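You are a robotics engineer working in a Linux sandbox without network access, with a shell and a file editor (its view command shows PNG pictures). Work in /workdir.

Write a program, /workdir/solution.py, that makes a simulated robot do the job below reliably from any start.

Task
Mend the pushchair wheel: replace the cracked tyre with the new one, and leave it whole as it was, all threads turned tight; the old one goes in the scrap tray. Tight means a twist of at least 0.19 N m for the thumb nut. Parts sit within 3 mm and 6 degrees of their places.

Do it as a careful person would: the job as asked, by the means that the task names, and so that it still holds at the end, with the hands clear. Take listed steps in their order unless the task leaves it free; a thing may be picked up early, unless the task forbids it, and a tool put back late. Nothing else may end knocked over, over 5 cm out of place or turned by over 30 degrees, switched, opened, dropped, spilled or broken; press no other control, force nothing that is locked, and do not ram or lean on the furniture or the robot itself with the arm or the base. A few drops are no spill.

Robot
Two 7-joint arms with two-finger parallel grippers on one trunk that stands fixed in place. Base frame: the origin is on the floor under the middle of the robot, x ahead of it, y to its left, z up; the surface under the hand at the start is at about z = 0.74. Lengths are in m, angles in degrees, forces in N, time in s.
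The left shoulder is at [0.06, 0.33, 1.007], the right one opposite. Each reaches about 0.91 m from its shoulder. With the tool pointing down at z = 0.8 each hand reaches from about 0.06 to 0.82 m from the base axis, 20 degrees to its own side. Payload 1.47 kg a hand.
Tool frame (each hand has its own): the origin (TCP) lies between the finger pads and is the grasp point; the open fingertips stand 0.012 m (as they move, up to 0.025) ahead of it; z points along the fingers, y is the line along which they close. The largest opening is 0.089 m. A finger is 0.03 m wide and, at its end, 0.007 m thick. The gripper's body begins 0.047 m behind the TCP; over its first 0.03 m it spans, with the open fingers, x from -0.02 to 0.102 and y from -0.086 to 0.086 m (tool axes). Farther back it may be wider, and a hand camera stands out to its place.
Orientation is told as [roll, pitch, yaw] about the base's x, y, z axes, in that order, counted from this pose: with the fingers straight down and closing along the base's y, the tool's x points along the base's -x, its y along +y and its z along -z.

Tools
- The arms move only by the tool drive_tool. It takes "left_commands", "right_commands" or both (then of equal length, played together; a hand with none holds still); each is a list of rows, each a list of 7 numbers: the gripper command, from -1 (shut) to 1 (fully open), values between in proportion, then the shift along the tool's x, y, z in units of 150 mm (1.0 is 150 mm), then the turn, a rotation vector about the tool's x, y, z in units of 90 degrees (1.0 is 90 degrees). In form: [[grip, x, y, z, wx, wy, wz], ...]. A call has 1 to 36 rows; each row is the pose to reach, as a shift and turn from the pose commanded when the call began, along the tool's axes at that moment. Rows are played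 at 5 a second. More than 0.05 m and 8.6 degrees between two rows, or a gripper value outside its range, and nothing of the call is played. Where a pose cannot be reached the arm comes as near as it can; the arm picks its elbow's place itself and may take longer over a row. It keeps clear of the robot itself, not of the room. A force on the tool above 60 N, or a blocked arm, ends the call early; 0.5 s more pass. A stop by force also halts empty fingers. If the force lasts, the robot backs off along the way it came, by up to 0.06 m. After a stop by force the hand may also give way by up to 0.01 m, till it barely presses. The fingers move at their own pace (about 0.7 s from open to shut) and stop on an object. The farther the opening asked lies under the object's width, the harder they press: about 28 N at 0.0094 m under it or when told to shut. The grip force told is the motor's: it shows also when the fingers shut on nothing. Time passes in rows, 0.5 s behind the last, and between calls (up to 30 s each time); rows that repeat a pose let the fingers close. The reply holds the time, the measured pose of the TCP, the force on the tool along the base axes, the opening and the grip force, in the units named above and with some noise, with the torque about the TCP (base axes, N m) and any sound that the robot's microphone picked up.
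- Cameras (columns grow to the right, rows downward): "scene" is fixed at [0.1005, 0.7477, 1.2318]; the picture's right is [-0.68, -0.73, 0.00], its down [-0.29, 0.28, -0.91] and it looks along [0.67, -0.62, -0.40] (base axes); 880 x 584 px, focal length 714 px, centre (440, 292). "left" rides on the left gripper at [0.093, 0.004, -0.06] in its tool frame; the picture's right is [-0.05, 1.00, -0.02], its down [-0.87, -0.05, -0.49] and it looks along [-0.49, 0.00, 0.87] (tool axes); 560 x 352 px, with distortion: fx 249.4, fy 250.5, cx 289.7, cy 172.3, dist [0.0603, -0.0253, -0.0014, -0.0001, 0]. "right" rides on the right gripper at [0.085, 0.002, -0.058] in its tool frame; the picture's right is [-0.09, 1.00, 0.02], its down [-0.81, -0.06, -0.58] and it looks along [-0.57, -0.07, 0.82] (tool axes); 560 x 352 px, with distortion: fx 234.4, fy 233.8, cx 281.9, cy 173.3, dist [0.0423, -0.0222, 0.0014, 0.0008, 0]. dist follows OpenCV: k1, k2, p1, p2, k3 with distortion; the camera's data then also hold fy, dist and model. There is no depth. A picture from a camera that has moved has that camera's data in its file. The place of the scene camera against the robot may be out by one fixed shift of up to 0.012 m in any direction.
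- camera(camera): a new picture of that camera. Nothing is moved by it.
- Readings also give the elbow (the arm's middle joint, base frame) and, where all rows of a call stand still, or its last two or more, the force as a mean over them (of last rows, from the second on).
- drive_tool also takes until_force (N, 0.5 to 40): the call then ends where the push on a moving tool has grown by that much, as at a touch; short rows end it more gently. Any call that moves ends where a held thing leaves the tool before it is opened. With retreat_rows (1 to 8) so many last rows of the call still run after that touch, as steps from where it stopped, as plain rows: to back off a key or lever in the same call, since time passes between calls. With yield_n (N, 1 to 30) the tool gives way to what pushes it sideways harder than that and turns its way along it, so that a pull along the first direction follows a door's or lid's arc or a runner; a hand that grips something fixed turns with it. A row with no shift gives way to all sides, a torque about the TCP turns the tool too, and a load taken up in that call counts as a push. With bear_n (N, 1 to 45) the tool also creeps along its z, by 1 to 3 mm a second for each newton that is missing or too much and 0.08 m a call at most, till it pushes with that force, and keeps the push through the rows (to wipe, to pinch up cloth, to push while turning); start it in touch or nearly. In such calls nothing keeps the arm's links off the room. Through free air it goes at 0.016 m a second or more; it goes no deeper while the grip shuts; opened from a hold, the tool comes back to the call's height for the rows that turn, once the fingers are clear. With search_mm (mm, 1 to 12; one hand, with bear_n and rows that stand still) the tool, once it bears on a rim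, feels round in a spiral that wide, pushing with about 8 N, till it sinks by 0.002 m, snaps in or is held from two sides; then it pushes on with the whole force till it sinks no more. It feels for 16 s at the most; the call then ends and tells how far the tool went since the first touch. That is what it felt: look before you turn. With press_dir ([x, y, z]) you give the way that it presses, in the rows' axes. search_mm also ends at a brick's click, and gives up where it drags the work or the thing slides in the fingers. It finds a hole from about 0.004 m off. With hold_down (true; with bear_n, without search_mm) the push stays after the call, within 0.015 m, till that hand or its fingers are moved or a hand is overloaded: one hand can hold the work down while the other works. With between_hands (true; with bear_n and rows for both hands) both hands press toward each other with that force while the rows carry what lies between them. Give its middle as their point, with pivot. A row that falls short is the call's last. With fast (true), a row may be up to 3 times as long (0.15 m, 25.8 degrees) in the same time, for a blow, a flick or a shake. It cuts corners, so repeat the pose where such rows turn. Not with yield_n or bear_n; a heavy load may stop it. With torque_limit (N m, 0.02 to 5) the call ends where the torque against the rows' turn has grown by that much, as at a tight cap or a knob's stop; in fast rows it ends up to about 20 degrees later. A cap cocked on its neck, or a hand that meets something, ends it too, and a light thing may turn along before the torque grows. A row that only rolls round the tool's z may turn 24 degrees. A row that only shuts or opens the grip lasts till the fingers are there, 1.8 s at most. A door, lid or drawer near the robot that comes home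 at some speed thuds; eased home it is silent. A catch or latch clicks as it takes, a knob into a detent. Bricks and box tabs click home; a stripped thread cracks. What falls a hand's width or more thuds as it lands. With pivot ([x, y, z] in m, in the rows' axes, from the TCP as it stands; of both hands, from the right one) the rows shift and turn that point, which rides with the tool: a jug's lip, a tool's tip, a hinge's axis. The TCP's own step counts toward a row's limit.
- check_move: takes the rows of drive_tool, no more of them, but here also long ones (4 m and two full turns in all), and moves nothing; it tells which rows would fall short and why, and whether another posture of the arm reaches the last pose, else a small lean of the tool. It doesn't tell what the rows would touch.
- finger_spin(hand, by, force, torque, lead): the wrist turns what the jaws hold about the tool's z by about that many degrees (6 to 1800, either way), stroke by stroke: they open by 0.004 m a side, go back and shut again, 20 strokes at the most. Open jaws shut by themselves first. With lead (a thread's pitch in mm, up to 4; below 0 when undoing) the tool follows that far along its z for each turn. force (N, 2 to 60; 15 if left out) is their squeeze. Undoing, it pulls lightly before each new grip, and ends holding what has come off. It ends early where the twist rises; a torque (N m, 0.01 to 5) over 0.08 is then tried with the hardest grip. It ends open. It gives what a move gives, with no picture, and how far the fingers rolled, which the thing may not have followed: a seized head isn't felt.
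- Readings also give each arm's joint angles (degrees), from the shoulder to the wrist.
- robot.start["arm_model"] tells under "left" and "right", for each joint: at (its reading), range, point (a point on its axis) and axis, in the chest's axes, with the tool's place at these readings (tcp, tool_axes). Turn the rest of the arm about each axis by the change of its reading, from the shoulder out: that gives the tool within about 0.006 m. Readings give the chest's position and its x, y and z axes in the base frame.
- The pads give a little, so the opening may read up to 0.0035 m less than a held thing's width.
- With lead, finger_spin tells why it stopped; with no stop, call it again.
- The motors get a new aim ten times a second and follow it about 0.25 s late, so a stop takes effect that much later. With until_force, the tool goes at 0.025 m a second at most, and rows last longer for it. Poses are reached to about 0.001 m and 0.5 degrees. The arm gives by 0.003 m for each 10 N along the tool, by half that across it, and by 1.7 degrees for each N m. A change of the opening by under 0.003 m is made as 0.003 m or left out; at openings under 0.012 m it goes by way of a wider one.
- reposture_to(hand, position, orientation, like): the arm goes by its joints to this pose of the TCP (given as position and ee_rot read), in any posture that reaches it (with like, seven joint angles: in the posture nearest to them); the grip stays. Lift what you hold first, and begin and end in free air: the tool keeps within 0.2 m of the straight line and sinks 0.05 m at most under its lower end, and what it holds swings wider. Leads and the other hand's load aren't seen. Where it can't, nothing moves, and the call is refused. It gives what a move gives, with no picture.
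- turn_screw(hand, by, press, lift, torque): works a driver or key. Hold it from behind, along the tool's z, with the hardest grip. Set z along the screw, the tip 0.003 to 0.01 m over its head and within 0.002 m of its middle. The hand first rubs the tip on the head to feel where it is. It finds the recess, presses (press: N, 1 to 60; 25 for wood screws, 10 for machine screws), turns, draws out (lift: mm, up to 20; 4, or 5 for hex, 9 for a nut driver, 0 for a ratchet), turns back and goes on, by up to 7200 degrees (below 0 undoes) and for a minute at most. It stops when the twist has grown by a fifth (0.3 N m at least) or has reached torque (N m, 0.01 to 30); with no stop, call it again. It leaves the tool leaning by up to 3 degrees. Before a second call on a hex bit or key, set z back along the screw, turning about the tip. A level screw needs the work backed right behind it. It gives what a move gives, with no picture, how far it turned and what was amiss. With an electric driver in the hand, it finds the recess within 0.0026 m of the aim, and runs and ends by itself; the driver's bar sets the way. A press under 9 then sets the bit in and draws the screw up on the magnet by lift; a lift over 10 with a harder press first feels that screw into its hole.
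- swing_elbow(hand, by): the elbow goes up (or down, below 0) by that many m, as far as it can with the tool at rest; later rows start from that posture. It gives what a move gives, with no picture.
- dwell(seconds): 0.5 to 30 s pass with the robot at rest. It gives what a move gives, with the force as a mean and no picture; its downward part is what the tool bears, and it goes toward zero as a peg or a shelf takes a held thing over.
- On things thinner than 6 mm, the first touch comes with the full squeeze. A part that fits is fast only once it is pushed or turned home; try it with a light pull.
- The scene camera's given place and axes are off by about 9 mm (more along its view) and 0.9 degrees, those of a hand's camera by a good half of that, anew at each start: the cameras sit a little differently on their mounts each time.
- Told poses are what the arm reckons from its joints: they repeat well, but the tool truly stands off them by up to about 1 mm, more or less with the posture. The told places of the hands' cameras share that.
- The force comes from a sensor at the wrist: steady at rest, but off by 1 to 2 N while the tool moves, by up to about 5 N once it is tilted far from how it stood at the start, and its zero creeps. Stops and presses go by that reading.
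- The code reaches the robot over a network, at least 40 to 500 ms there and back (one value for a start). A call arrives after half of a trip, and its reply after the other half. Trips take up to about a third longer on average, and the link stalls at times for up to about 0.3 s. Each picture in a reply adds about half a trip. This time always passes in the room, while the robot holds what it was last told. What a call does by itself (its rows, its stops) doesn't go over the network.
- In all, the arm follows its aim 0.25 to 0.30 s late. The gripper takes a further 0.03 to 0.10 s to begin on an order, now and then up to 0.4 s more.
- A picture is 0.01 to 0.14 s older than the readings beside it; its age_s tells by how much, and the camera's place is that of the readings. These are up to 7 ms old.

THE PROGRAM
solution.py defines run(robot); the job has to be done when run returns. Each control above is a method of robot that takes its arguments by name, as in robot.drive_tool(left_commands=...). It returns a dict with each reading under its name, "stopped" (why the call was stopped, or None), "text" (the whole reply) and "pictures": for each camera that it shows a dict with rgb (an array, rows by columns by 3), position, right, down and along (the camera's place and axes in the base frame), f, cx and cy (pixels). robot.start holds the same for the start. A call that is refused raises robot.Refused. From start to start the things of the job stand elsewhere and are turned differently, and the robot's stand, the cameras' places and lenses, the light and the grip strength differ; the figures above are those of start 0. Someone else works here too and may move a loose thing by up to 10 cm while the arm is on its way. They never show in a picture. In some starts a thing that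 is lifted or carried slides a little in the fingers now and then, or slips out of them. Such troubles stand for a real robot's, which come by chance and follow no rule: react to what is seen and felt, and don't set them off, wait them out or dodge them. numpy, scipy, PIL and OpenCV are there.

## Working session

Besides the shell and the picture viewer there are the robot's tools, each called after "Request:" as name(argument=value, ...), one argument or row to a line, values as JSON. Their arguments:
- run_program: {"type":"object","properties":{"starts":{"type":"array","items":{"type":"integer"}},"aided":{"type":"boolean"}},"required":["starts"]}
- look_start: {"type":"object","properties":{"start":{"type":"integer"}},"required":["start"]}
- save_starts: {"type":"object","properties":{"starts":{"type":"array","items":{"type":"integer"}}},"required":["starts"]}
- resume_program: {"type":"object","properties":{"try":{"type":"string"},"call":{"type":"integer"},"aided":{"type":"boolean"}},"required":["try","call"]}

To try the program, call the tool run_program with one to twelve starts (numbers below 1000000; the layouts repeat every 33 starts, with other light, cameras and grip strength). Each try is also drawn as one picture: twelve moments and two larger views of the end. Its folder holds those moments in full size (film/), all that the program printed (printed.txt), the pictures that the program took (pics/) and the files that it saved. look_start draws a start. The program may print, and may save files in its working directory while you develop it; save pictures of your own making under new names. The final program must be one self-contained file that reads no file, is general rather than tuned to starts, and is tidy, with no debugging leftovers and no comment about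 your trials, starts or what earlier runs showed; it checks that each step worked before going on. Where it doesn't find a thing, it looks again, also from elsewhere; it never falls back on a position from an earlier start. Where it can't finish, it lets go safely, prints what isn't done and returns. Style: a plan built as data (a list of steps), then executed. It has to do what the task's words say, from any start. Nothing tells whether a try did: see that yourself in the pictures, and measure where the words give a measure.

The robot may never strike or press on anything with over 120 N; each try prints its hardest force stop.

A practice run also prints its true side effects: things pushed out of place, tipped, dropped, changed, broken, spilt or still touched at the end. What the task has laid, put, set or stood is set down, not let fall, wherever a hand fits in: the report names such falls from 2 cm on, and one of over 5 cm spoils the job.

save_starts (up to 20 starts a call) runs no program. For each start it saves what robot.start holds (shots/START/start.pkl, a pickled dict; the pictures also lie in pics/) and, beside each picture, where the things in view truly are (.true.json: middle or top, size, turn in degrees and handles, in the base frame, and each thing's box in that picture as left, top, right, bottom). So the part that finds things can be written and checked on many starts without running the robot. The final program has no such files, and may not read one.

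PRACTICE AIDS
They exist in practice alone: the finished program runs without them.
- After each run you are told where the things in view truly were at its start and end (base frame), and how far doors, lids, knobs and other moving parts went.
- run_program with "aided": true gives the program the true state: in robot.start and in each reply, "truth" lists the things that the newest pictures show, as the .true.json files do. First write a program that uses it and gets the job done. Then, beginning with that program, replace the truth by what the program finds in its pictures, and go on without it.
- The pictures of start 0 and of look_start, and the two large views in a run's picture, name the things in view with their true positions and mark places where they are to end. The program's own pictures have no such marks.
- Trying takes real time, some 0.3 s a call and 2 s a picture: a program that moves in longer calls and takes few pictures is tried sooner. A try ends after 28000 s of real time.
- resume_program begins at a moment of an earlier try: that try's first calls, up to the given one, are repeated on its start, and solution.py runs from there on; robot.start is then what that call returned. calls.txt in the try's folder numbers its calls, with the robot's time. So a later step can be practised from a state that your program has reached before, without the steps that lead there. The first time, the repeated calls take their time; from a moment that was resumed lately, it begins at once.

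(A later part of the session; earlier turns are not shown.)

Request:
run_program(
  starts=[36,37,38,39,40,41,42,43],
  aided=true,
)

```text
start 36: the program ran to its end; ended at 1851 s after 623 calls; force stops 0; side effects: none; picture: runs/033_start36/film.png
truly, at the start (base frame, m): inner rim middle [0.646, 0.207, 0.786], turned -78.0 degrees; new tyre middle [0.699, -0.06, 0.752], turned 0.0 degrees; outer rim middle [0.646, 0.207, 0.813], turned -78.0 degrees; hub cap middle [0.646, 0.207, 0.85], turned -78.0 degrees; cracked tyre middle [0.646, 0.207, 0.796], turned -78.0 degrees; scrap top [0.609, 0.429, 0.741], turned -92.0 degrees
truly, at the end (base frame, m): inner rim middle [0.646, 0.207, 0.786], turned -95.0 degrees; new tyre middle [0.646, 0.208, 0.796], turned 37.0 degrees; outer rim middle [0.646, 0.207, 0.813], turned -74.0 degrees; hub cap middle [0.646, 0.207, 0.85], turned -83.0 degrees; cracked tyre middle [0.61, 0.427, 0.756], turned 78.0 degrees
The wheel is mended, and the cracked tyre lies in the scrap tray.

start 37: the program ran to its end; ended at 4779 s after 1979 calls; force stops 0; side effects: none; picture: runs/033_start37/film.png
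truly, at the start (base frame, m): new tyre middle [0.702, 0.347, 0.752], turned 78.0 degrees; outer rim middle [0.64, 0.12, 0.813], turned -93.0 degrees; hub cap middle [0.64, 0.12, 0.85], turned -93.0 degrees; cracked tyre middle [0.64, 0.12, 0.796], turned -93.0 degrees; scrap top [0.75, -0.126, 0.741], turned -127.0 degrees
truly, at the end (base frame, m): inner rim middle [0.64, 0.12, 0.786], turned -94.0 degrees; new tyre middle [0.762, 0.124, 0.786], turned -42.0 degrees; outer rim middle [1.027, 0.34, 0.747], turned 82.0 degrees; axle spacer middle [0.5, 0.2, 0.742], turned -89.0 degrees; thumb nut middle [0.482, 0.099, 0.744], turned -121.0 degrees; hub cap middle [0.459, 0.007, 0.756], turned 98.0 degrees; cracked tyre middle [0.638, 0.12, 0.796], turned -94.0 degrees; scrap top [0.75, -0.126, 0.741], turned -127.0 degrees
Not done: take the outer rim off; put the cracked tyre in the scrap tray; fit the new tyre; fit the outer rim, turned as it was; fit the spacer; fit the thumb nut and turn it tight; fit the hub cap and press it home; take the hands clear

start 38: the program ran to its end; ended at 1916 s after 815 calls; force stops 0; side effects: none; picture: runs/033_start38/film.png
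truly, at the start (base frame, m): inner rim middle [0.635, -0.107, 0.797], turned -85.0 degrees; new tyre middle [0.572, -0.378, 0.763], turned -40.0 degrees; outer rim middle [0.635, -0.107, 0.824], turned -85.0 degrees; hub cap middle [0.635, -0.107, 0.861], turned -85.0 degrees; cracked tyre middle [0.635, -0.107, 0.807], turned -85.0 degrees; scrap top [0.532, 0.101, 0.752], turned -71.0 degrees; scrap tray middle [0.532, 0.101, 0.762], turned -71.0 degrees
truly, at the end (base frame, m): inner rim middle [0.635, -0.107, 0.797], turned -85.0 degrees; new tyre middle [0.636, -0.108, 0.807], turned 45.0 degrees; outer rim middle [0.635, -0.108, 0.823], turned -85.0 degrees; hub cap middle [0.635, -0.107, 0.861], turned -82.0 degrees; cracked tyre middle [0.532, 0.102, 0.767], turned 43.0 degrees; scrap top [0.532, 0.102, 0.752], turned -71.0 degrees
The wheel is mended, and the cracked tyre lies in the scrap tray.

start 39: the program ran to its end; ended at 3107 s after 1247 calls; force stops 0; side effects: none; picture: runs/033_start39/film.png
truly, at the start (base frame, m): new tyre middle [0.686, 0.392, 0.751], turned 28.0 degrees; outer rim middle [0.71, 0.136, 0.812], turned -82.0 degrees; hub cap middle [0.71, 0.136, 0.849], turned -82.0 degrees; cracked tyre middle [0.71, 0.136, 0.795], turned -82.0 degrees; scrap top [0.655, -0.113, 0.74], turned -111.0 degrees
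truly, at the end (base frame, m): inner rim middle [0.71, 0.136, 0.785], turned -80.0 degrees; new tyre middle [0.71, 0.136, 0.795], turned 2.0 degrees; outer rim middle [0.71, 0.136, 0.812], turned -82.0 degrees; thumb nut middle [0.572, 0.087, 0.743], turned 111.0 degrees; hub cap middle [0.555, 0.172, 0.755], turned -63.0 degrees; cracked tyre middle [0.654, -0.122, 0.755], turned -163.0 degrees; scrap top [0.653, -0.125, 0.74], turned -109.0 degrees
Not done: fit the spacer; fit the thumb nut and turn it tight; fit the hub cap and press it home; take the hands clear

start 40: the program ran to its end; ended at 1066 s after 481 calls; force stops 0; side effects: none; picture: runs/033_start40/film.png
truly, at the start (base frame, m): new tyre middle [0.612, 0.177, 0.752], turned 160.0 degrees; outer rim middle [0.61, 0.029, 0.813], turned -92.0 degrees; hub cap middle [0.61, 0.029, 0.85], turned -92.0 degrees; cracked tyre middle [0.61, 0.029, 0.796], turned -92.0 degrees; scrap top [0.529, -0.158, 0.741], turned -80.0 degrees; scrap tray middle [0.529, -0.158, 0.751], turned -80.0 degrees
truly, at the end (base frame, m): new tyre middle [0.611, 0.029, 0.796], turned 164.0 degrees; outer rim middle [0.61, 0.029, 0.813], turned -92.0 degrees; axle spacer middle [0.539, -0.033, 0.742], turned -113.0 degrees; thumb nut middle [0.483, 0.126, 0.744], turned 90.0 degrees; hub cap middle [0.342, 0.185, 0.755], turned -142.0 degrees; cracked tyre middle [0.577, -0.157, 0.756], turned -90.0 degrees; scrap top [0.566, -0.161, 0.741], turned -54.0 degrees
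Not done: fit the spacer; fit the thumb nut and turn it tight; fit the hub cap and press it home; take the hands clear

start 41: the program ran to its end; ended at 1036 s after 444 calls; force stops 0; side effects: none; picture: runs/033_start41/film.png
truly, at the start (base frame, m): inner rim middle [0.652, -0.102, 0.792], turned -91.0 degrees; new tyre middle [0.522, -0.279, 0.758], turned 1.0 degrees; outer rim middle [0.652, -0.102, 0.819], turned -91.0 degrees; hub cap middle [0.652, -0.102, 0.856], turned -91.0 degrees; cracked tyre middle [0.652, -0.102, 0.802], turned -91.0 degrees; scrap top [0.588, 0.209, 0.747], turned -107.0 degrees; scrap tray middle [0.588, 0.209, 0.757], turned -107.0 degrees
truly, at the end (base frame, m): inner rim middle [0.652, -0.102, 0.792], turned -90.0 degrees; new tyre middle [0.652, -0.102, 0.802], turned 19.0 degrees; outer rim middle [0.651, -0.101, 0.819], turned -92.0 degrees; thumb nut middle [0.49, -0.098, 0.75], turned 58.0 degrees; hub cap middle [0.531, 0.001, 0.761], turned -77.0 degrees; cracked tyre middle [0.589, 0.208, 0.762], turned -6.0 degrees; scrap top [0.589, 0.209, 0.747], turned -107.0 degrees
Not done: fit the spacer; fit the thumb nut and turn it tight; fit the hub cap and press it home; take the hands clear

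start 42: the program ran to its end; ended at 5243 s after 2218 calls; force stops 0; side effects: none; picture: runs/033_start42/film.png
truly, at the start (base frame, m): new tyre middle [0.597, 0.356, 0.752], turned -148.0 degrees; outer rim middle [0.622, 0.228, 0.813], turned -85.0 degrees; hub cap middle [0.622, 0.228, 0.85], turned -85.0 degrees; cracked tyre middle [0.622, 0.228, 0.796], turned -85.0 degrees; scrap top [0.688, -0.066, 0.741], turned -98.0 degrees
truly, at the end (base frame, m): inner rim middle [0.622, 0.228, 0.786], turned -85.0 degrees; new tyre middle [0.622, 0.228, 0.796], turned -144.0 degrees; outer rim middle [0.422, 0.105, 0.738], turned 25.0 degrees; axle spacer middle [0.531, 0.097, 0.742], turned 93.0 degrees; thumb nut middle [0.487, 0.195, 0.744], turned -155.0 degrees; hub cap middle [0.413, 0.209, 0.755], turned -63.0 degrees; cracked tyre middle [0.685, -0.066, 0.756], turned -135.0 degrees; scrap top [0.683, -0.063, 0.741], turned -96.0 degrees
Not done: fit the outer rim, turned as it was; fit the spacer; fit the thumb nut and turn it tight; fit the hub cap and press it home; take the hands clear

start 43: the program ran to its end; ended at 1056 s after 421 calls; force stops 0; side effects: none; picture: runs/033_start43/film.png
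truly, at the start (base frame, m): new tyre middle [0.611, 0.549, 0.745], turned 24.0 degrees; outer rim middle [0.636, 0.375, 0.806], turned -75.0 degrees; hub cap middle [0.636, 0.375, 0.843], turned -75.0 degrees; cracked tyre middle [0.636, 0.375, 0.789], turned -75.0 degrees; scrap top [0.707, 0.134, 0.734], turned -112.0 degrees
truly, at the end (base frame, m): new tyre middle [0.637, 0.374, 0.789], turned -13.0 degrees; outer rim middle [0.637, 0.375, 0.806], turned -73.0 degrees; hub cap middle [0.636, 0.375, 0.843], turned -164.0 degrees; cracked tyre middle [0.708, 0.134, 0.749], turned 102.0 degrees; scrap top [0.708, 0.134, 0.734], turned -112.0 degrees
The wheel is mended, and the cracked tyre lies in the scrap tray.
```

```bash
cd /workdir/dev && ls && wc -l *.py && cat build.sh
```

```text
arm.py
arm_old.py
bak1
bak2
bak3
bak4
bak5
build.sh
c1.pkl
cands.py
collect.py
crops.py
ctx
debug.py
dr.py
drops.py
e1.py
e2.py
e3.py
e4.py
e5.py
e6.py
e7.py
ed.py
feat.py
feat2.py
head.py
job.py
lg
mont.py
oj.py
pm.py
rep.py
st.py
t1.py
t10.py
t11.py
t12.py
t2.py
t3.py
t4.py
t5.py
t6.py
t7.py
t8.py
t9.py
things.py
tr
tv.py
ty
vision.py
vision_old.py
xlib.py
xty.py
   168 arm.py
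   149 arm_old.py
    39 cands.py
   105 collect.py
    10 crops.py
    78 debug.py
    13 dr.py
    38 drops.py
    22 e1.py
    18 e2.py
    28 e3.py
    38 e4.py
    50 e5.py
    40 e6.py
    16 e7.py
     4 ed.py
    18 feat.py
    27 feat2.py
    93 head.py
   881 job.py
    16 mont.py
    15 oj.py
    15 pm.py
    14 rep.py
    13 st.py
    19 t1.py
    19 t10.py
    15 t11.py
    12 t12.py
    18 t2.py
    22 t3.py
    17 t4.py
    14 t5.py
    22 t6.py
     8 t7.py
    42 t8.py
    22 t9.py
    64 things.py
    21 tv.py
   304 vision.py
   245 vision_old.py
    43 xlib.py
    42 xty.py
  2857 total
#!/bin/bash
cd /workdir/dev
cat head.py arm.py vision.py things.py job.py > ../solution.py
[ "$1" = final ] || cat debug.py >> ../solution.py
[ "$1" = drops ] && { cat drops.py; echo "DROPS, SEED, TRIES = $2, $3, 10"; } >> ../solution.py
python3 -c "import ast;ast.parse(open('/workdir/solution.py').read())" && (python3 -m pyflakes ../solution.py 2>/dev/null; wc -l ../solution.py)
awk 'length>120{print FILENAME": "FNR" too long"}' head.py arm.py vision.py things.py job.py
walls can stand 0.19 m beside a shoulder (starts 3,4): keep elbows |y|<0.45; idle hand high at 0.3 m ahead of shoulder. reposture_to(like) does not zero joint 3
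old tyre jams on inner rim when lifted straight (sag) -> shift toward axle while lifting. nut let go at thread end catches: turn forward 150 deg first
dev/lg run pattern lines = read runs/*/log.txt
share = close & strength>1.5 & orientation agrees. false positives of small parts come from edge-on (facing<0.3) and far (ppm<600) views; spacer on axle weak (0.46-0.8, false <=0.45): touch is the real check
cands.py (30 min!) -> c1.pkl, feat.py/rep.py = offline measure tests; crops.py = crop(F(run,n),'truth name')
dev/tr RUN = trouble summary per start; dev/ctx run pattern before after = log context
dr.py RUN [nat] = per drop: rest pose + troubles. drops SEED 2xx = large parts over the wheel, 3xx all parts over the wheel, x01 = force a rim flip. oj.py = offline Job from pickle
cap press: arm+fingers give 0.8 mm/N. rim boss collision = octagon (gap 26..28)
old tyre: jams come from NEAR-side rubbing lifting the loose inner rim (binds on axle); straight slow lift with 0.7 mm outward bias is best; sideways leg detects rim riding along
```

```bash
cd /workdir/dev && cat head.py arm.py
```

```text
"""Mends the pushchair wheel: strips it, swaps the tyre and builds it up again.

Lengths are in metres and angles in degrees, unless they are rotation vectors. A thing's "foot" is the
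middle of its underside.
"""
from collections import namedtuple
from dataclasses import dataclass, replace
from itertools import product

import cv2
import numpy as np
from scipy.ndimage import binary_opening, distance_transform_edt
from scipy.spatial.transform import Rotation

# ---------------------------------------------------------------- geometry

UP = np.array([0.0, 0.0, 1.0])
UPRIGHT = np.eye(3)
TOOL_DOWN = np.diag([-1.0, 1.0, -1.0])


class Trouble(Exception):
    """A step did not work out."""


def unit(vectors):
    return vectors / np.maximum(np.linalg.norm(vectors, axis=-1, keepdims=True), 1e-12)


def turned(rotation_vector):
    return Rotation.from_rotvec(rotation_vector).as_matrix()


def tool_axes(angles):
    return Rotation.from_euler("xyz", angles, degrees=True).as_matrix() @ TOOL_DOWN


def heading(degrees):
    return np.array([np.cos(np.radians(degrees)), np.sin(np.radians(degrees)), 0.0])


def bearing(vector):
    return float(np.degrees(np.arctan2(vector[1], vector[0])))


def wrap(angle, period=360.0):
    return (angle + period / 2) % period - period / 2


def apart(a, b):
    """The level distance between places."""
    return np.linalg.norm(np.asarray(a)[..., :2] - np.asarray(b)[..., :2], axis=-1)


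def at_height(place, z):
    return np.array([place[0], place[1], z])


def lean(axes):
    return float(np.degrees(np.arccos(np.clip(axes[2, 2], -1, 1))))


def tipped(toward, degrees):
    """The turn that tips the z axis toward a bearing."""
    return turned(np.radians(degrees) * heading(toward + 90))


def spun(degrees):
    return turned(np.radians(degrees) * UP)


def level_grid(middle, reach, pitch, levels=(0.0,)):
    steps = np.arange(-round(reach / pitch), round(reach / pitch) + 1) * pitch
    return middle + np.stack(np.meshgrid(steps, steps, levels, indexing="ij"), -1).reshape(-1, 3)


def ring(radius, height, count, phase=0.0):
    angles = phase + np.linspace(0, 2 * np.pi, count, endpoint=False)
    return np.stack([radius * np.cos(angles), radius * np.sin(angles), np.full(count, height)], -1)


def ray_radii(points, eye, bottom, top):
    """How near to and how far from the z axis the lines of sight run between two heights."""
    ray = eye - points
    rise = np.where(np.abs(ray[:, 2]) < 1e-9, 1e-9, ray[:, 2])
    a, b = (bottom - points[:, 2]) / rise, (top - points[:, 2]) / rise
    enter, leave = np.clip(np.minimum(a, b), 0, 1), np.clip(np.maximum(a, b), 0, 1)
    nearest = -(points[:, :2] * ray[:, :2]).sum(-1) / np.maximum((ray[:, :2] ** 2).sum(-1), 1e-12)
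    radii = [np.linalg.norm(points[:, :2] + t[:, None] * ray[:, :2], axis=-1)
             for t in (np.clip(nearest, enter, leave), enter, leave)]
    crosses = leave - enter > 1e-4
    return np.where(crosses, radii[0], np.inf), np.where(crosses, np.maximum(radii[1], radii[2]), 0.0)


# ---------------------------------------------------------------- arms

FULL_GAP = 0.089
HAND_LENGTH = 0.247
PAD_DEPTH = 0.02  # ahead of the TCP, where the parts are pinched
SHOULDERS = {"left": np.array([0.06, 0.33, 1.007]), "right": np.array([0.06, -0.33, 1.007])}
ELBOW_UP = (0, -25, 0, 95, 0, 110)  # the first six joints, with the hand pointing down before the shoulder
FEELING_OPTIONS = {"until_force", "bear_n"}


def tip_length(gap):
    """How far the fingertips stand ahead of the TCP at this opening."""
    return float(np.interp(gap, [0, 0.02, 0.03, 0.045, 0.06, 0.089],
                           [0.0248, 0.0257, 0.0253, 0.0241, 0.0217, 0.0128]))


def hand_underside(gap):
    """Points on the fingertips, the knuckles, the gripper's body, its camera and the wrist, in the tool's axes."""
    fingers = [(x, side * (gap / 2 + outer), z) for x in np.linspace(-0.015, 0.015, 5) for side in (-1, 1)
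               for outer, z in ((0, 0.025), (0.012, 0.025), (0.03, -0.015), (0.045, -0.015))]
    body = [(x, y, -0.045) for x in np.linspace(-0.025, 0.06, 5) for y in np.linspace(-0.086, 0.086, 9)]
    camera = [(x, y, -0.04) for x in (0.08, 0.1, 0.12) for y in np.linspace(-0.04, 0.04, 5)]
    return np.vstack([fingers + body + camera] + [ring(0.045, z, 8) for z in (-0.09, -0.13, -0.17)])


class Arm:
    """One arm, moved to poses in the base frame: a place and [roll, pitch, yaw], the yaw unwrapped."""

    def __init__(self, robot, side, readings):
        self.robot, self.side, self.readings = robot, side, readings
        self.shoulder = SHOULDERS[side]
        self.wrist_sense = 1 if side == "left" else -1
        self.grip, self.hold, self.fell_short = 1.0, None, False
        self.mount = np.zeros(6)
        self.sound = ""
        self.caution = 0.0  # taken off the reach, after a place has proved too far
        self.resync()

    def read(self, name):
        return np.array(self.readings[f"{self.side}_{name}"], float)

    @property
    def place(self):
        return self.read("position")

    @property
    def axes(self):
        return tool_axes(self.read("ee_rot"))

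    @property
    def gap(self):
        return float(self.read("finger_gap"))

    @property
    def yaw(self):
        return float(self.aim_angles[2])

    @property
    def contorted(self):
        return self.fell_short or abs(self.aim_angles[0]) > 25 or self.read("joint angles")[5] < 0

    def azimuth(self, place):
        return bearing(place - self.shoulder)

    def spare_reach(self, places, z):
        """How much farther out than these places the hand could go at this height, pointing down."""
        wrist_rise = z + HAND_LENGTH - self.shoulder[2]
        return 0.076 + np.sqrt(max(0.649 ** 2 - wrist_rise ** 2, 0.0)) - apart(places, self.shoulder) - self.caution

    def spare_leaning(self, place, angles, z):
        """The same for a hand that leans."""
        return self.spare_reach(place - HAND_LENGTH * tool_axes(angles)[:, 2], z) - 0.0005 * np.hypot(*angles[:2])

    def drawn_in(self, place, spare):
        """The nearest place that leaves the arm this much reach to spare, and does not fold it back."""
        outward = max(min(self.spare_reach(place, place[2]) - spare, 0), 0.3 - apart(place, self.shoulder))
        return place + outward * heading(self.azimuth(place))

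    def nearest_reached(self, place):
        """The nearest place that the hand reaches pointing down, without the arm crossing the other."""
        return self.drawn_in(np.clip(place, self.shoulder + [0.24, -0.46, -1], self.shoulder + [1, 0.46, 1]), 0.008)

    def resync(self):
        """Takes the measured pose for the commanded one; the last joint tells which turn the yaw is in."""
        self.aim, self.aim_angles, self.arrivals = self.place, self.read("ee_rot"), 0
        guess = self.azimuth(self.aim) + self.wrist_sense * self.read("joint angles")[6] - 180
        self.aim_angles[2] = guess + wrap(self.aim_angles[2] - guess)

    def call(self, control, **arguments):
        reply = getattr(self.robot, control)(**arguments)
        self.readings.update(reply)
        self.sound = next((line for line in reply["text"].splitlines() if line.startswith("heard")), self.sound)
        return reply

    def last_heard(self, sound):
        return sound in self.sound

    def play(self, poses, **options):
        """Plays (place, angles) rows. Returns why they were stopped, which only rows that feel may be."""
        axes = tool_axes(self.aim_angles)
        rows = []
        for place, angles in poses:
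            turn = Rotation.from_matrix(axes.T @ tool_axes(angles)).as_rotvec(degrees=True)
            rows.append([float(v) for v in (self.grip, *(axes.T @ (place - self.aim) / 0.15), *(turn / 90))])
        stopped = self.call("drive_tool", **{f"{self.side}_commands": rows}, **options)["stopped"]
        feeling, way = FEELING_OPTIONS & set(options), np.linalg.norm(poses[-1][0] - self.aim)
        self.aim, self.aim_angles = poses[-1]
        miss = self.place - self.aim
        if stopped or "bear_n" in options or (not feeling and np.linalg.norm(miss) > 0.015):
            self.resync()
            if not feeling:
                self.fell_short = not stopped
                self.caution = min(self.caution + 0.01 * self.fell_short, 0.04)
                raise Trouble(f"the {self.side} arm did not arrive: {stopped or 'the place is out of reach'}")
        elif way > 0.005 and not feeling:
            # Rows count from the commanded pose, which a stop loses: the mean miss since then restores it.
            self.arrivals += 1
            self.aim = self.aim + miss / self.arrivals
            self.aim_angles = self.aim_angles + wrap(self.read("ee_rot") - self.aim_angles) / self.arrivals
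        return stopped

    def move(self, *places, angles=None, gap=None, step=0.04, rest=0, **options):
        """Goes along straight lines through the places, turning on the way to the first."""
        if gap is not None:
            self.grip = float(np.clip(2 * gap / FULL_GAP - 1, -1, 1))
        angles = self.aim_angles if angles is None else np.array(angles, float)
        poses = [(self.aim, self.aim_angles)]
        for place in places or [self.aim]:
            start, start_angles = poses[-1]
            way, turn = place - start, angles - start_angles
            count = int(max(1, np.ceil(np.linalg.norm(way) / step), np.ceil(np.abs(turn).sum() / 8)))
            poses += [(start + way * k / count, start_angles + turn * k / count) for k in [*range(1, count + 1), count]]
        poses = poses[1:-1] + [poses[-1]] * rest
        while poses:
            count = 1
            while count < min(36, len(poses)) and np.abs(poses[count][1] - self.aim_angles).sum() < 170:
                count += 1
            stopped = self.play(poses[:count], **options)
            if stopped:
                return stopped
            poses = poses[count:]
        return None

    def raise_elbow(self):
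        """Brings an elbow that has strayed sideways back over the line from the shoulder to the hand."""
        if abs(np.cross(heading(self.azimuth(self.place)), self.read("elbow") - self.shoulder)[2]) > 0.04:
            self.call("swing_elbow", hand=self.side, by=0.2)

    def reposture(self, place, yaw):
        """Goes to a place by the joints, which frees those that have run to their ends."""
        self.call("reposture_to", hand=self.side, position=place.tolist(), orientation=[0, 0, yaw],
                  like=[*ELBOW_UP, self.wrist_sense * (yaw - self.azimuth(place) + 180)])
        self.fell_short = False
        self.resync()

    def feel_down(self, lowest, force=3.0, step=0.002):
        """Sinks straight onto a place. Returns whether something was touched on the way."""
        over = at_height(lowest, max(self.aim[2], lowest[2]))
        return bool(self.move(over, lowest, step=step, until_force=force))

    def spin(self, **options):
        """Turns what lies between the jaws, stroke by stroke. Returns why that ended, if it ended early."""
        stopped = self.call("finger_spin", hand=self.side, **options)["stopped"]
        self.resync()
        self.grip = -1.0 if self.read("finger_force") > 5 else 2 * self.gap / FULL_GAP - 1
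        return stopped or ""
```

```bash
cd /workdir/dev && cat vision.py things.py
```

```text
# ---------------------------------------------------------------- seeing

Sighting = namedtuple("Sighting", "share foot axes")
UNSEEN = Sighting(0.0, None, None)
EDGE_ON = 0.3  # what faces the camera less than this looks like any pair of lines
NEAR, FAR = (5, 3, 2, 1.5), (12, 8, 5, 3, 2, 1.5, 1.5)  # how many pixels off a contour edges are sought, round by round


def sample(image, pixels, border=cv2.BORDER_REPLICATE):
    flat = np.clip(pixels, -9, 2000).astype(np.float32).reshape(-1, 2)
    grid = np.resize(flat, (len(flat) // 1000 + 1, 1000, 2))
    values = cv2.remap(image, grid, None, cv2.INTER_LINEAR, borderMode=border)
    return values.reshape(-1, *image.shape[2:])[:len(flat)].reshape(pixels.shape[:-1] + image.shape[2:])


def doubled(directions):
    """Unit vectors at twice the angles, so that opposite directions become the same."""
    x, y = directions.T
    return np.stack([x * x - y * y, 2 * x * y], -1)


class View:
    """A picture with its camera and, for a hand's camera, the pose and the opening of that hand."""

    def __init__(self, picture, hand=None, mount=np.zeros(6)):
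        self.picture, self.hand, self.tyre_in_hand = picture, hand, None
        self.rgb = np.asarray(picture["rgb"], np.float32)
        red, green, blue = np.moveaxis(cv2.GaussianBlur(self.rgb, (0, 0), 0.7), -1, 0)
        self.channels = np.dstack([(red + green + blue) / 3, 0.9 * (red - green), 0.9 * ((red + green) / 2 - blue)])
        u, _, v = np.linalg.svd(np.array([picture["right"], picture["down"], picture["along"]], float))
        self.told_axes = u @ v
        self.directions = self.edge_directions(0.8)
        self.remount(mount)

    def remount(self, mount):
        """Corrects the told camera by a shift and a turn in its own axes."""
        self.position = np.asarray(self.picture["position"], float) + self.told_axes.T @ mount[:3]
        self.axes = turned(mount[3:]) @ self.told_axes

    def project(self, points):
        local = (points - self.position) @ self.axes.T
        depth = np.maximum(local[..., 2], 1e-3)
        x, y = local[..., 0] / depth, local[..., 1] / depth
        if "dist" in self.picture:
            k1, k2, p1, p2 = self.picture["dist"][:4]
            r2 = np.minimum(x * x + y * y, 2.5)
            radial = 1 + k1 * r2 + k2 * r2 * r2
            x, y = (x * radial + 2 * p1 * x * y + p2 * (r2 + 2 * x * x),
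                    y * radial + p1 * (r2 + 2 * y * y) + 2 * p2 * x * y)
        f = self.picture["f"]
        return np.stack([f * x + self.picture["cx"], self.picture.get("fy", f) * y + self.picture["cy"]], -1) - 0.5

    def normals(self, points, tangents):
        return unit(self.project(points + 1e-4 * tangents) - self.project(points)) @ [[0, 1], [-1, 0]]

    def facing(self, feet, axes):
        """How squarely things in this attitude show their top (1) or their underside (-1)."""
        return unit(self.position - feet) @ axes[:, 2]

    def shows(self, points):
        """Which points lie in the picture, and behind neither the fingers nor a tyre that they hold."""
        pixels = self.project(points)
        height, width = self.rgb.shape[:2]
        seen = ((pixels >= 3) & (pixels <= [width - 4, height - 4])).all(-1)
        if self.hand:
            place, axes, gap = self.hand
            start, eye = (points - place) @ axes, (self.position - place) @ axes
            inverse = 1 / (eye - start + 1e-12)
            for side in (-1, 1):
                for wide, inner, outer, short in ((0.0165, -0.0003, 0.010, -0.001), (0.0165, -0.0003, 0.018, 0.008),
                                                  (0.019, -0.012, 0.045, 0.042)):
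                    a = (np.array([-wide, side * (gap / 2 + inner), -0.06]) - start) * inverse
                    b = (np.array([wide, side * (gap / 2 + outer), tip_length(gap) - short]) - start) * inverse
                    enter, leave = np.minimum(a, b).max(-1), np.maximum(a, b).min(-1)
                    seen &= ~((leave > enter) & (leave > 0) & (enter < 1))
        if self.tyre_in_hand:
            foot, axes = self.tyre_in_hand
            near, far = ray_radii((points - foot) @ axes, (self.position - foot) @ axes, 0, 0.03)
            seen &= (near > 0.072) | (far < 0.048)
        return seen

    def coloured(self, hue=(-180, 180), saturation=(0, 1), value=(0, 1)):
        """A mask of the pixels whose colour lies in these ranges."""
        h, s, v = np.moveaxis(cv2.cvtColor(cv2.GaussianBlur(self.rgb, (0, 0), 1) / 255, cv2.COLOR_RGB2HSV), -1, 0)
        inside = [(low <= x) & (x <= high) for x, (low, high) in ((wrap(h), hue), (s, saturation), (v, value))]
        return np.all(inside, axis=0).astype(np.float32)

    def edge_directions(self, blur):
        """Per pixel, the doubled direction across the edge, short where the edge is faint."""
        across, down = (cv2.Sobel(self.channels, cv2.CV_32F, *order, scale=1 / 8) for order in ((1, 0), (0, 1)))
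        tensor = np.dstack([(across ** 2 - down ** 2).sum(-1), (2 * across * down).sum(-1)])
        tensor = cv2.GaussianBlur(tensor, (0, 0), blur)
        return tensor / (np.linalg.norm(tensor, axis=-1, keepdims=True) + 4.0)

    def find_edges(self, pixels, normals, span):
        """Per pixel, of the strongest colour edge along its normal: how far off, how strong, how well in line."""
        offsets = np.arange(-span - 1.0, span + 1.01, 0.5)
        along = normals @ [[0, 1], [-1, 0]]
        lines = pixels[:, None] + offsets[None, :, None] * normals[:, None]
        profile = sum(sample(self.channels, lines + k * along[:, None]) for k in (-1, 0, 1)) / 3
        slope = np.linalg.norm(profile[:, 2:] - profile[:, :-2], axis=-1)
        offsets, middle, before, after = offsets[2:-2], slope[:, 1:-1], slope[:, :-2], slope[:, 2:]
        peaks = (middle >= before) & (middle > after)
        rows, best = np.arange(len(pixels)), np.argmax(peaks * middle * np.exp(-0.7 * (offsets / span) ** 2), 1)
        a, b, c = before[rows, best], middle[rows, best], after[rows, best]
        found = offsets[best] + np.clip(0.25 * (a - c) / np.minimum(a - 2 * b + c, -1e-6), -0.25, 0.25)
        in_line = (unit(sample(self.directions, pixels + found[:, None] * normals)) * doubled(normals)).sum(-1)
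        return found, b * peaks[rows, best], in_line


@dataclass(frozen=True, eq=False)
class Round:
    """A turned shape in its own axes, with its foot at the origin.

    core and circles are (radius, height): where its colour shows, and its edges. drums, which hide what
    lies behind them, and the bore are (radius, bottom, top). tread is (ring radius, tube radius, height).
    """

    core: tuple
    circles: list
    drums: list = ()
    bore: tuple = None
    tread: tuple = None

    @property
    def face(self):
        return ring(*self.core, 8)

    def contour(self, eye):
        """Points and tangents of the edges that an eye at this place sees."""
        points, tangents = [], []
        facing = np.arctan2(eye[1], eye[0])
        for radius, height in self.circles:
            out = ring(1.0, 0.0, int(24 + 1200 * radius), facing)
            points.append(radius * out + height * UP)
            tangents.append(np.cross(UP, out))
        for radius, bottom, top in self.drums:
            spread = np.arccos(min(1.0, radius / max(np.hypot(eye[0], eye[1]), 1e-9)))
            heights = np.arange(bottom + 0.002, top - 0.001, 0.002)
            if spread > 0.8 and (radius, bottom) in self.circles:
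                for angle in (facing - spread, facing + spread):
                    points.append(radius * heading(np.degrees(angle)) + heights[:, None] * UP)
                    tangents.append(np.tile(UP, (len(heights), 1)))
        inner = sum(map(len, points))
        if self.tread:
            radius, tube, height = self.tread
            out = ring(1.0, 0.0, 110)
            sight = eye - radius * out - height * UP
            across, upward = (sight * out).sum(-1), sight[:, 2]
            graze = np.arctan2(upward, across) - np.arccos(np.minimum(1.0, tube / np.hypot(across, upward)))
            points.append((radius + tube * np.cos(graze))[:, None] * out + np.outer(height + tube * np.sin(graze), UP))
            tangents.append(np.gradient(points[-1], axis=0))
        points, tangents = np.vstack(points), np.vstack(tangents)
        seen = np.ones(len(points), bool)
        for radius, bottom, top in self.drums:
            seen &= ray_radii(points, eye, bottom, top)[0] > radius - 0.0002
        if self.bore:
            seen[:inner] &= ray_radii(points[:inner], eye, *self.bore[1:])[1] < self.bore[0] + 0.0002
        return points[seen], unit(tangents[seen])


class Square:
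    """A square tray with round corners; points is its top edge."""

    def __init__(self, half, corner, height):
        straight = np.linspace(corner - half, half - corner, 30)
        angles = np.linspace(0, np.pi / 2, 7)[1:-1]
        quarter = np.vstack([np.stack([half + 0 * straight, straight], -1),
                             half - corner + corner * np.stack([np.cos(angles), np.sin(angles)], -1)])
        flat = np.vstack([quarter @ np.linalg.matrix_power([[0, 1], [-1, 0]], k) for k in range(4)])
        self.points = np.column_stack([flat, np.full(len(flat), height)])
        self.tangents = unit(np.roll(self.points, -1, 0) - np.roll(self.points, 1, 0))
        self.face = ring(0.85 * half, height / 2, 12)

    def contour(self, eye):
        """The outline: the top edge of the walls that face away from the eye, the bottom edge of the others."""
        facing = ((eye - self.points) * np.cross(self.tangents, UP)).sum(-1) > 0
        return np.where(facing[:, None], self.points * [1, 1, 0], self.points), self.tangents


def match_contours(views, shape, pose_of, slack, spans, mount_of=None):
    """Fits numbers, which pose_of turns into a foot and axes, so that the shape's contour meets the edges.

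    slack tells how far each number may stray from nought. Returns the numbers and the share of the
    contour that lies on an edge.
    """
    slack = np.array(slack, float)
    numbers, share = np.zeros(len(slack)), 0.0

    def posed(values):
        for view in views if mount_of else ():
            view.remount(mount_of(values))
        return pose_of(values)

    def misses(values):
        foot, axes = posed(values)
        return np.concatenate([(view.project(foot + points @ axes.T) * normals).sum(-1) - targets
                               for view, points, normals, targets, _ in marks])

    for span in spans:
        foot, axes = posed(numbers)
        marks = []
        for view in views:
            points, tangents = shape.contour((view.position - foot) @ axes)
            seen = view.shows(foot + points @ axes.T)
            if seen.sum() < max(15, 0.3 * len(seen)):
                return numbers, 0.0
            points, tangents = points[seen], tangents[seen]
            pixels = view.project(foot + points @ axes.T)
            normals = view.normals(foot + points @ axes.T, tangents @ axes.T)
            offsets, *quality = view.find_edges(pixels, normals, span)
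            marks.append((view, points, normals, (pixels * normals).sum(-1) + offsets, quality))
        strength, in_line = np.hstack([quality for *_, quality in marks])
        for _ in range(3):
            miss = misses(numbers)
            slopes = np.stack([(misses(numbers + step) - miss) / 1e-5 for step in 1e-5 * np.eye(len(slack))], -1)
            weights = np.clip(strength / 8 - 0.15, 0, 1) / (1 + (miss / (0.4 * span)) ** 2) ** 2
            numbers = numbers - np.linalg.solve(slopes.T @ (weights[:, None] * slopes) + np.diag(slack ** -2),
                                                slopes.T @ (weights * miss) + numbers / slack ** 2)
        pixels_per_metre = views[0].picture["f"] / np.linalg.norm(views[0].position - foot)
        close = np.abs(misses(numbers)) < max(0.9, 0.0006 * pixels_per_metre)
        share = float(np.mean(close & (strength > np.where(in_line > 0.3, 1.5, 4.0))))
    return numbers, share


def fit_pose(view, shape, foot, axes, slack, frame=UPRIGHT, spans=NEAR):
    """Refines a pose; slack holds three shifts and three turns (radians) along the frame's axes."""
    def pose_of(numbers):
        return foot + frame @ numbers[:3], turned(frame @ numbers[3:]) @ axes

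    numbers, share = match_contours([view], shape, pose_of, np.maximum(slack, 1e-5), spans)
    return Sighting(share, *pose_of(numbers))


def where_coloured(view, mask, feet, face):
    """The feet at which five or more of the face's points show the mask's colour."""
    misses = np.zeros(len(feet))
    for point in face:
        misses += 1 - sample(mask, view.project(feet + point), cv2.BORDER_CONSTANT)
        feet, misses = (kept[misses < len(face) - 4.2] for kept in (feet, misses))
    return feet


def search(view, shape, colour, feet, slack, attitudes=(UPRIGHT,), frame=UPRIGHT, coarse=False):
    """Tries the shape at those of the feet where its colour shows, and refines the likeliest poses.

    feet is one set of places for all the attitudes, or a set for each.
    """
    blur, stride, kept, spans = (2.5, 3, 16, FAR) if coarse else (0.8, 1, 4, NEAR)
    mask, directions, likely = view.coloured(**colour), view.edge_directions(blur), []
    for axes, places in zip(attitudes, np.broadcast_to(feet, (len(attitudes), *np.shape(feet)[-2:]))):
        places = where_coloured(view, mask, places, shape.face @ axes.T) if colour else places
        places = places[np.abs(view.facing(places, axes)) > EDGE_ON]
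        tiles = np.floor(places[:, :2] / 0.05) @ [1, 1000]
        for tile in (places[tiles == number] for number in np.unique(tiles)):
            points, tangents = (v[::stride] @ axes.T for v in shape.contour((view.position - tile.mean(0)) @ axes))
            edges = sample(directions, view.project(tile[:, None] + points), cv2.BORDER_CONSTANT)
            scores = (edges * doubled(view.normals(tile.mean(0) + points, tangents))).sum(-1).mean(-1)
            likely.append(Sighting(scores.max(), tile[scores.argmax()], axes))
    likely.sort(key=lambda sighting: -sighting.share)
    return best_of(fit_pose(view, shape, foot, axes, slack, frame, spans)
                   for score, foot, axes in likely[:kept] if score > 0.12)


def best_of(sightings):
    return max(sightings, key=lambda sighting: sighting.share, default=UNSEEN)


def spoke_angle(views, foot):
    """The bearing of the outer rim's six spokes, from the edges that run out from its middle."""
    points = np.concatenate([ring(radius, 0.02, 240) for radius in np.arange(0.024, 0.044, 0.002)])
    wave, total = np.exp(6j * np.arctan2(points[:, 1], points[:, 0])), 0
    for view in views:
        light = sample(view.channels, view.project(foot + points))[:, 0].reshape(-1, 240)
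        edges = np.minimum(np.abs(np.roll(light, 1, 1) - np.roll(light, -1, 1)), 12).ravel()
        seen = view.shows(foot + points) & (ray_radii(points, view.position - foot, 0.018, 0.072)[0] > 0.022)
        total += (edges[seen] - edges[seen].mean()) @ wave[seen] if seen.any() else 0
    return float(np.degrees(np.angle(total)) / 6)


class TableMap:
    """Where pictures show bare table, apart from the known (foot, radius) things, and where clutter."""

    PITCH = 0.01

    def __init__(self, views, middle, known):
        self.cells = level_grid(middle, 0.5, self.PITCH)
        side = int(np.sqrt(len(self.cells)))
        taken = np.any([apart(self.cells, foot) < radius for foot, radius in known], axis=0)
        bare, odd = np.zeros((2, side, side), bool)
        for view in views:
            colours = sample(cv2.GaussianBlur(view.rgb, (0, 0), 1.5), view.project(self.cells)) + 1
            light, tint = np.log(colours.sum(-1)), colours / colours.sum(-1, keepdims=True)
            seen = view.shows(self.cells)
            usual = seen & ~taken & (apart(self.cells, middle) < 0.3) & (self.cells[:, 0] < middle[0])
            unusual = seen & ~taken & ((np.linalg.norm(tint - np.median(tint[usual], 0), axis=-1) > 0.035)
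                                       | (np.abs(light - np.median(light[usual])) > 0.55))
            odd |= binary_opening(unusual.reshape(side, side), np.ones((2, 2))) & ~bare
            bare |= seen.reshape(side, side) & ~odd
        self.room = self.PITCH * distance_transform_edt(bare).ravel()
        heights = np.minimum(0.015 + 1.5 * self.PITCH * distance_transform_edt(odd)[odd], 0.27)
        self.clutter = self.cells[odd.ravel()] + heights[:, None] * UP


# ---------------------------------------------------------------- the things

AXLE_TOP = 0.124
STAND = [(0.015, 0.088), (0.058, 0.055), (AXLE_TOP, 0.012)]  # (top, radius) of its plate, the inner rim and the axle
THREAD_PITCH_MM = 1.5
TRAY_FLOOR = 0.004
CAP_WALL = 0.0318  # its height without the dome

RED = dict(hue=(-28, 24), saturation=(0.45, 1), value=(0.1, 1))
ORANGE = dict(hue=(5, 42), saturation=(0.5, 1), value=(0.2, 1))
BRASS = dict(hue=(20, 70), saturation=(0.4, 1))
GREY = dict(saturation=(0, 0.42), value=(0.12, 1))
BLACK = dict(value=(0, 0.32))


@dataclass(frozen=True, eq=False)
class Part:
    name: str
    shape: Round
    colour: dict
    radius: float
    height: float
    seat: float  # of its foot over the table, on the finished wheel
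    width: float  # between the fingers that hold it
    opening: float  # of the fingers that go round it
    depth: float  # of its foot under the TCP
    offset: float = 0.0  # of its axis beside the TCP: a tyre is taken by its wall
    entry: float = AXLE_TOP  # of its foot over the table, where it begins to slide on
    proud: float = 0.0  # over its seat, until it is turned or pressed home

    @property
    def large(self):
        return self.radius > 0.05

    def droop(self, axes):
        """How far its lowest point lies under its foot in this attitude."""
        return self.radius * np.hypot(*axes[:2, 2]) + self.height * max(-axes[2, 2], 0.0)


def bush(radius, height):
    return Round(((radius + 0.0053) / 2, height), [(r, z) for r in (radius, 0.0053) for z in (0, height)],
                 drums=[(radius, 0, height)])


CAP_SHAPE = Round((0.012, 0.016), [(0.02, 0), (0.02, CAP_WALL)], drums=[(0.02, 0, CAP_WALL)])
RIM_SHAPE = Round((0.035, 0.018), [(0.055, 0.018), (0.0135, 0.032), (0.0053, 0.032)], drums=[(0.0135, 0.018, 0.032)])
RIM_LIP_SHAPE = Round((0.035, 0.018), [(0.045, 0.032)])  # shows when it lies upside down
TYRE_SHAPE = Round((0.061, 0.028), [(0.05, 0.0013), (0.05, 0.028)], bore=(0.05, 0.0013, 0.028),
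                   tread=(0.0575, 0.015, 0.0156))
WHEEL_SHAPE = Round((0.012, 0.129), [(0.055, 0.078), (0.02, 0.095), (0.02, 0.1268)],
                    drums=[(0.02, 0.095, 0.1268), (0.055, 0.06, 0.078)], tread=(0.0575, 0.015, 0.0596))
FLANGE_SHAPE = Round((0.035, 0.078), [(0.055, 0.078)], drums=[(0.022, 0.092, 0.132)])
TRAY_SHAPE = Square(0.0993, 0.018, 0.0272)

CAP = Part("hub cap", CAP_SHAPE, RED, 0.02, 0.036, seat=0.095, width=0.0395, opening=0.06, depth=0.028, proud=0.002)
NUT = Part("thumb nut", bush(0.0148, 0.014), BRASS, 0.015, 0.014, seat=0.102, width=0.0285, opening=0.045,
           depth=0.027, proud=0.009)
SPACER = Part("spacer", bush(0.011, 0.01), GREY, 0.011, 0.01, seat=0.092, width=0.0215, opening=0.04, depth=0.0275)
RIM = Part("outer rim", RIM_SHAPE, GREY, 0.055, 0.032, seat=0.06, width=0.027, opening=0.042, depth=0.0485)
OLD_TYRE, NEW_TYRE = (Part(name, TYRE_SHAPE, colour, 0.072, 0.03, seat=0.044, width=0.0215, opening=0.04,
                           depth=0.0475, offset=0.0588, entry=0.058)
                      for name, colour in (("cracked tyre", GREY), ("new tyre", BLACK)))
```

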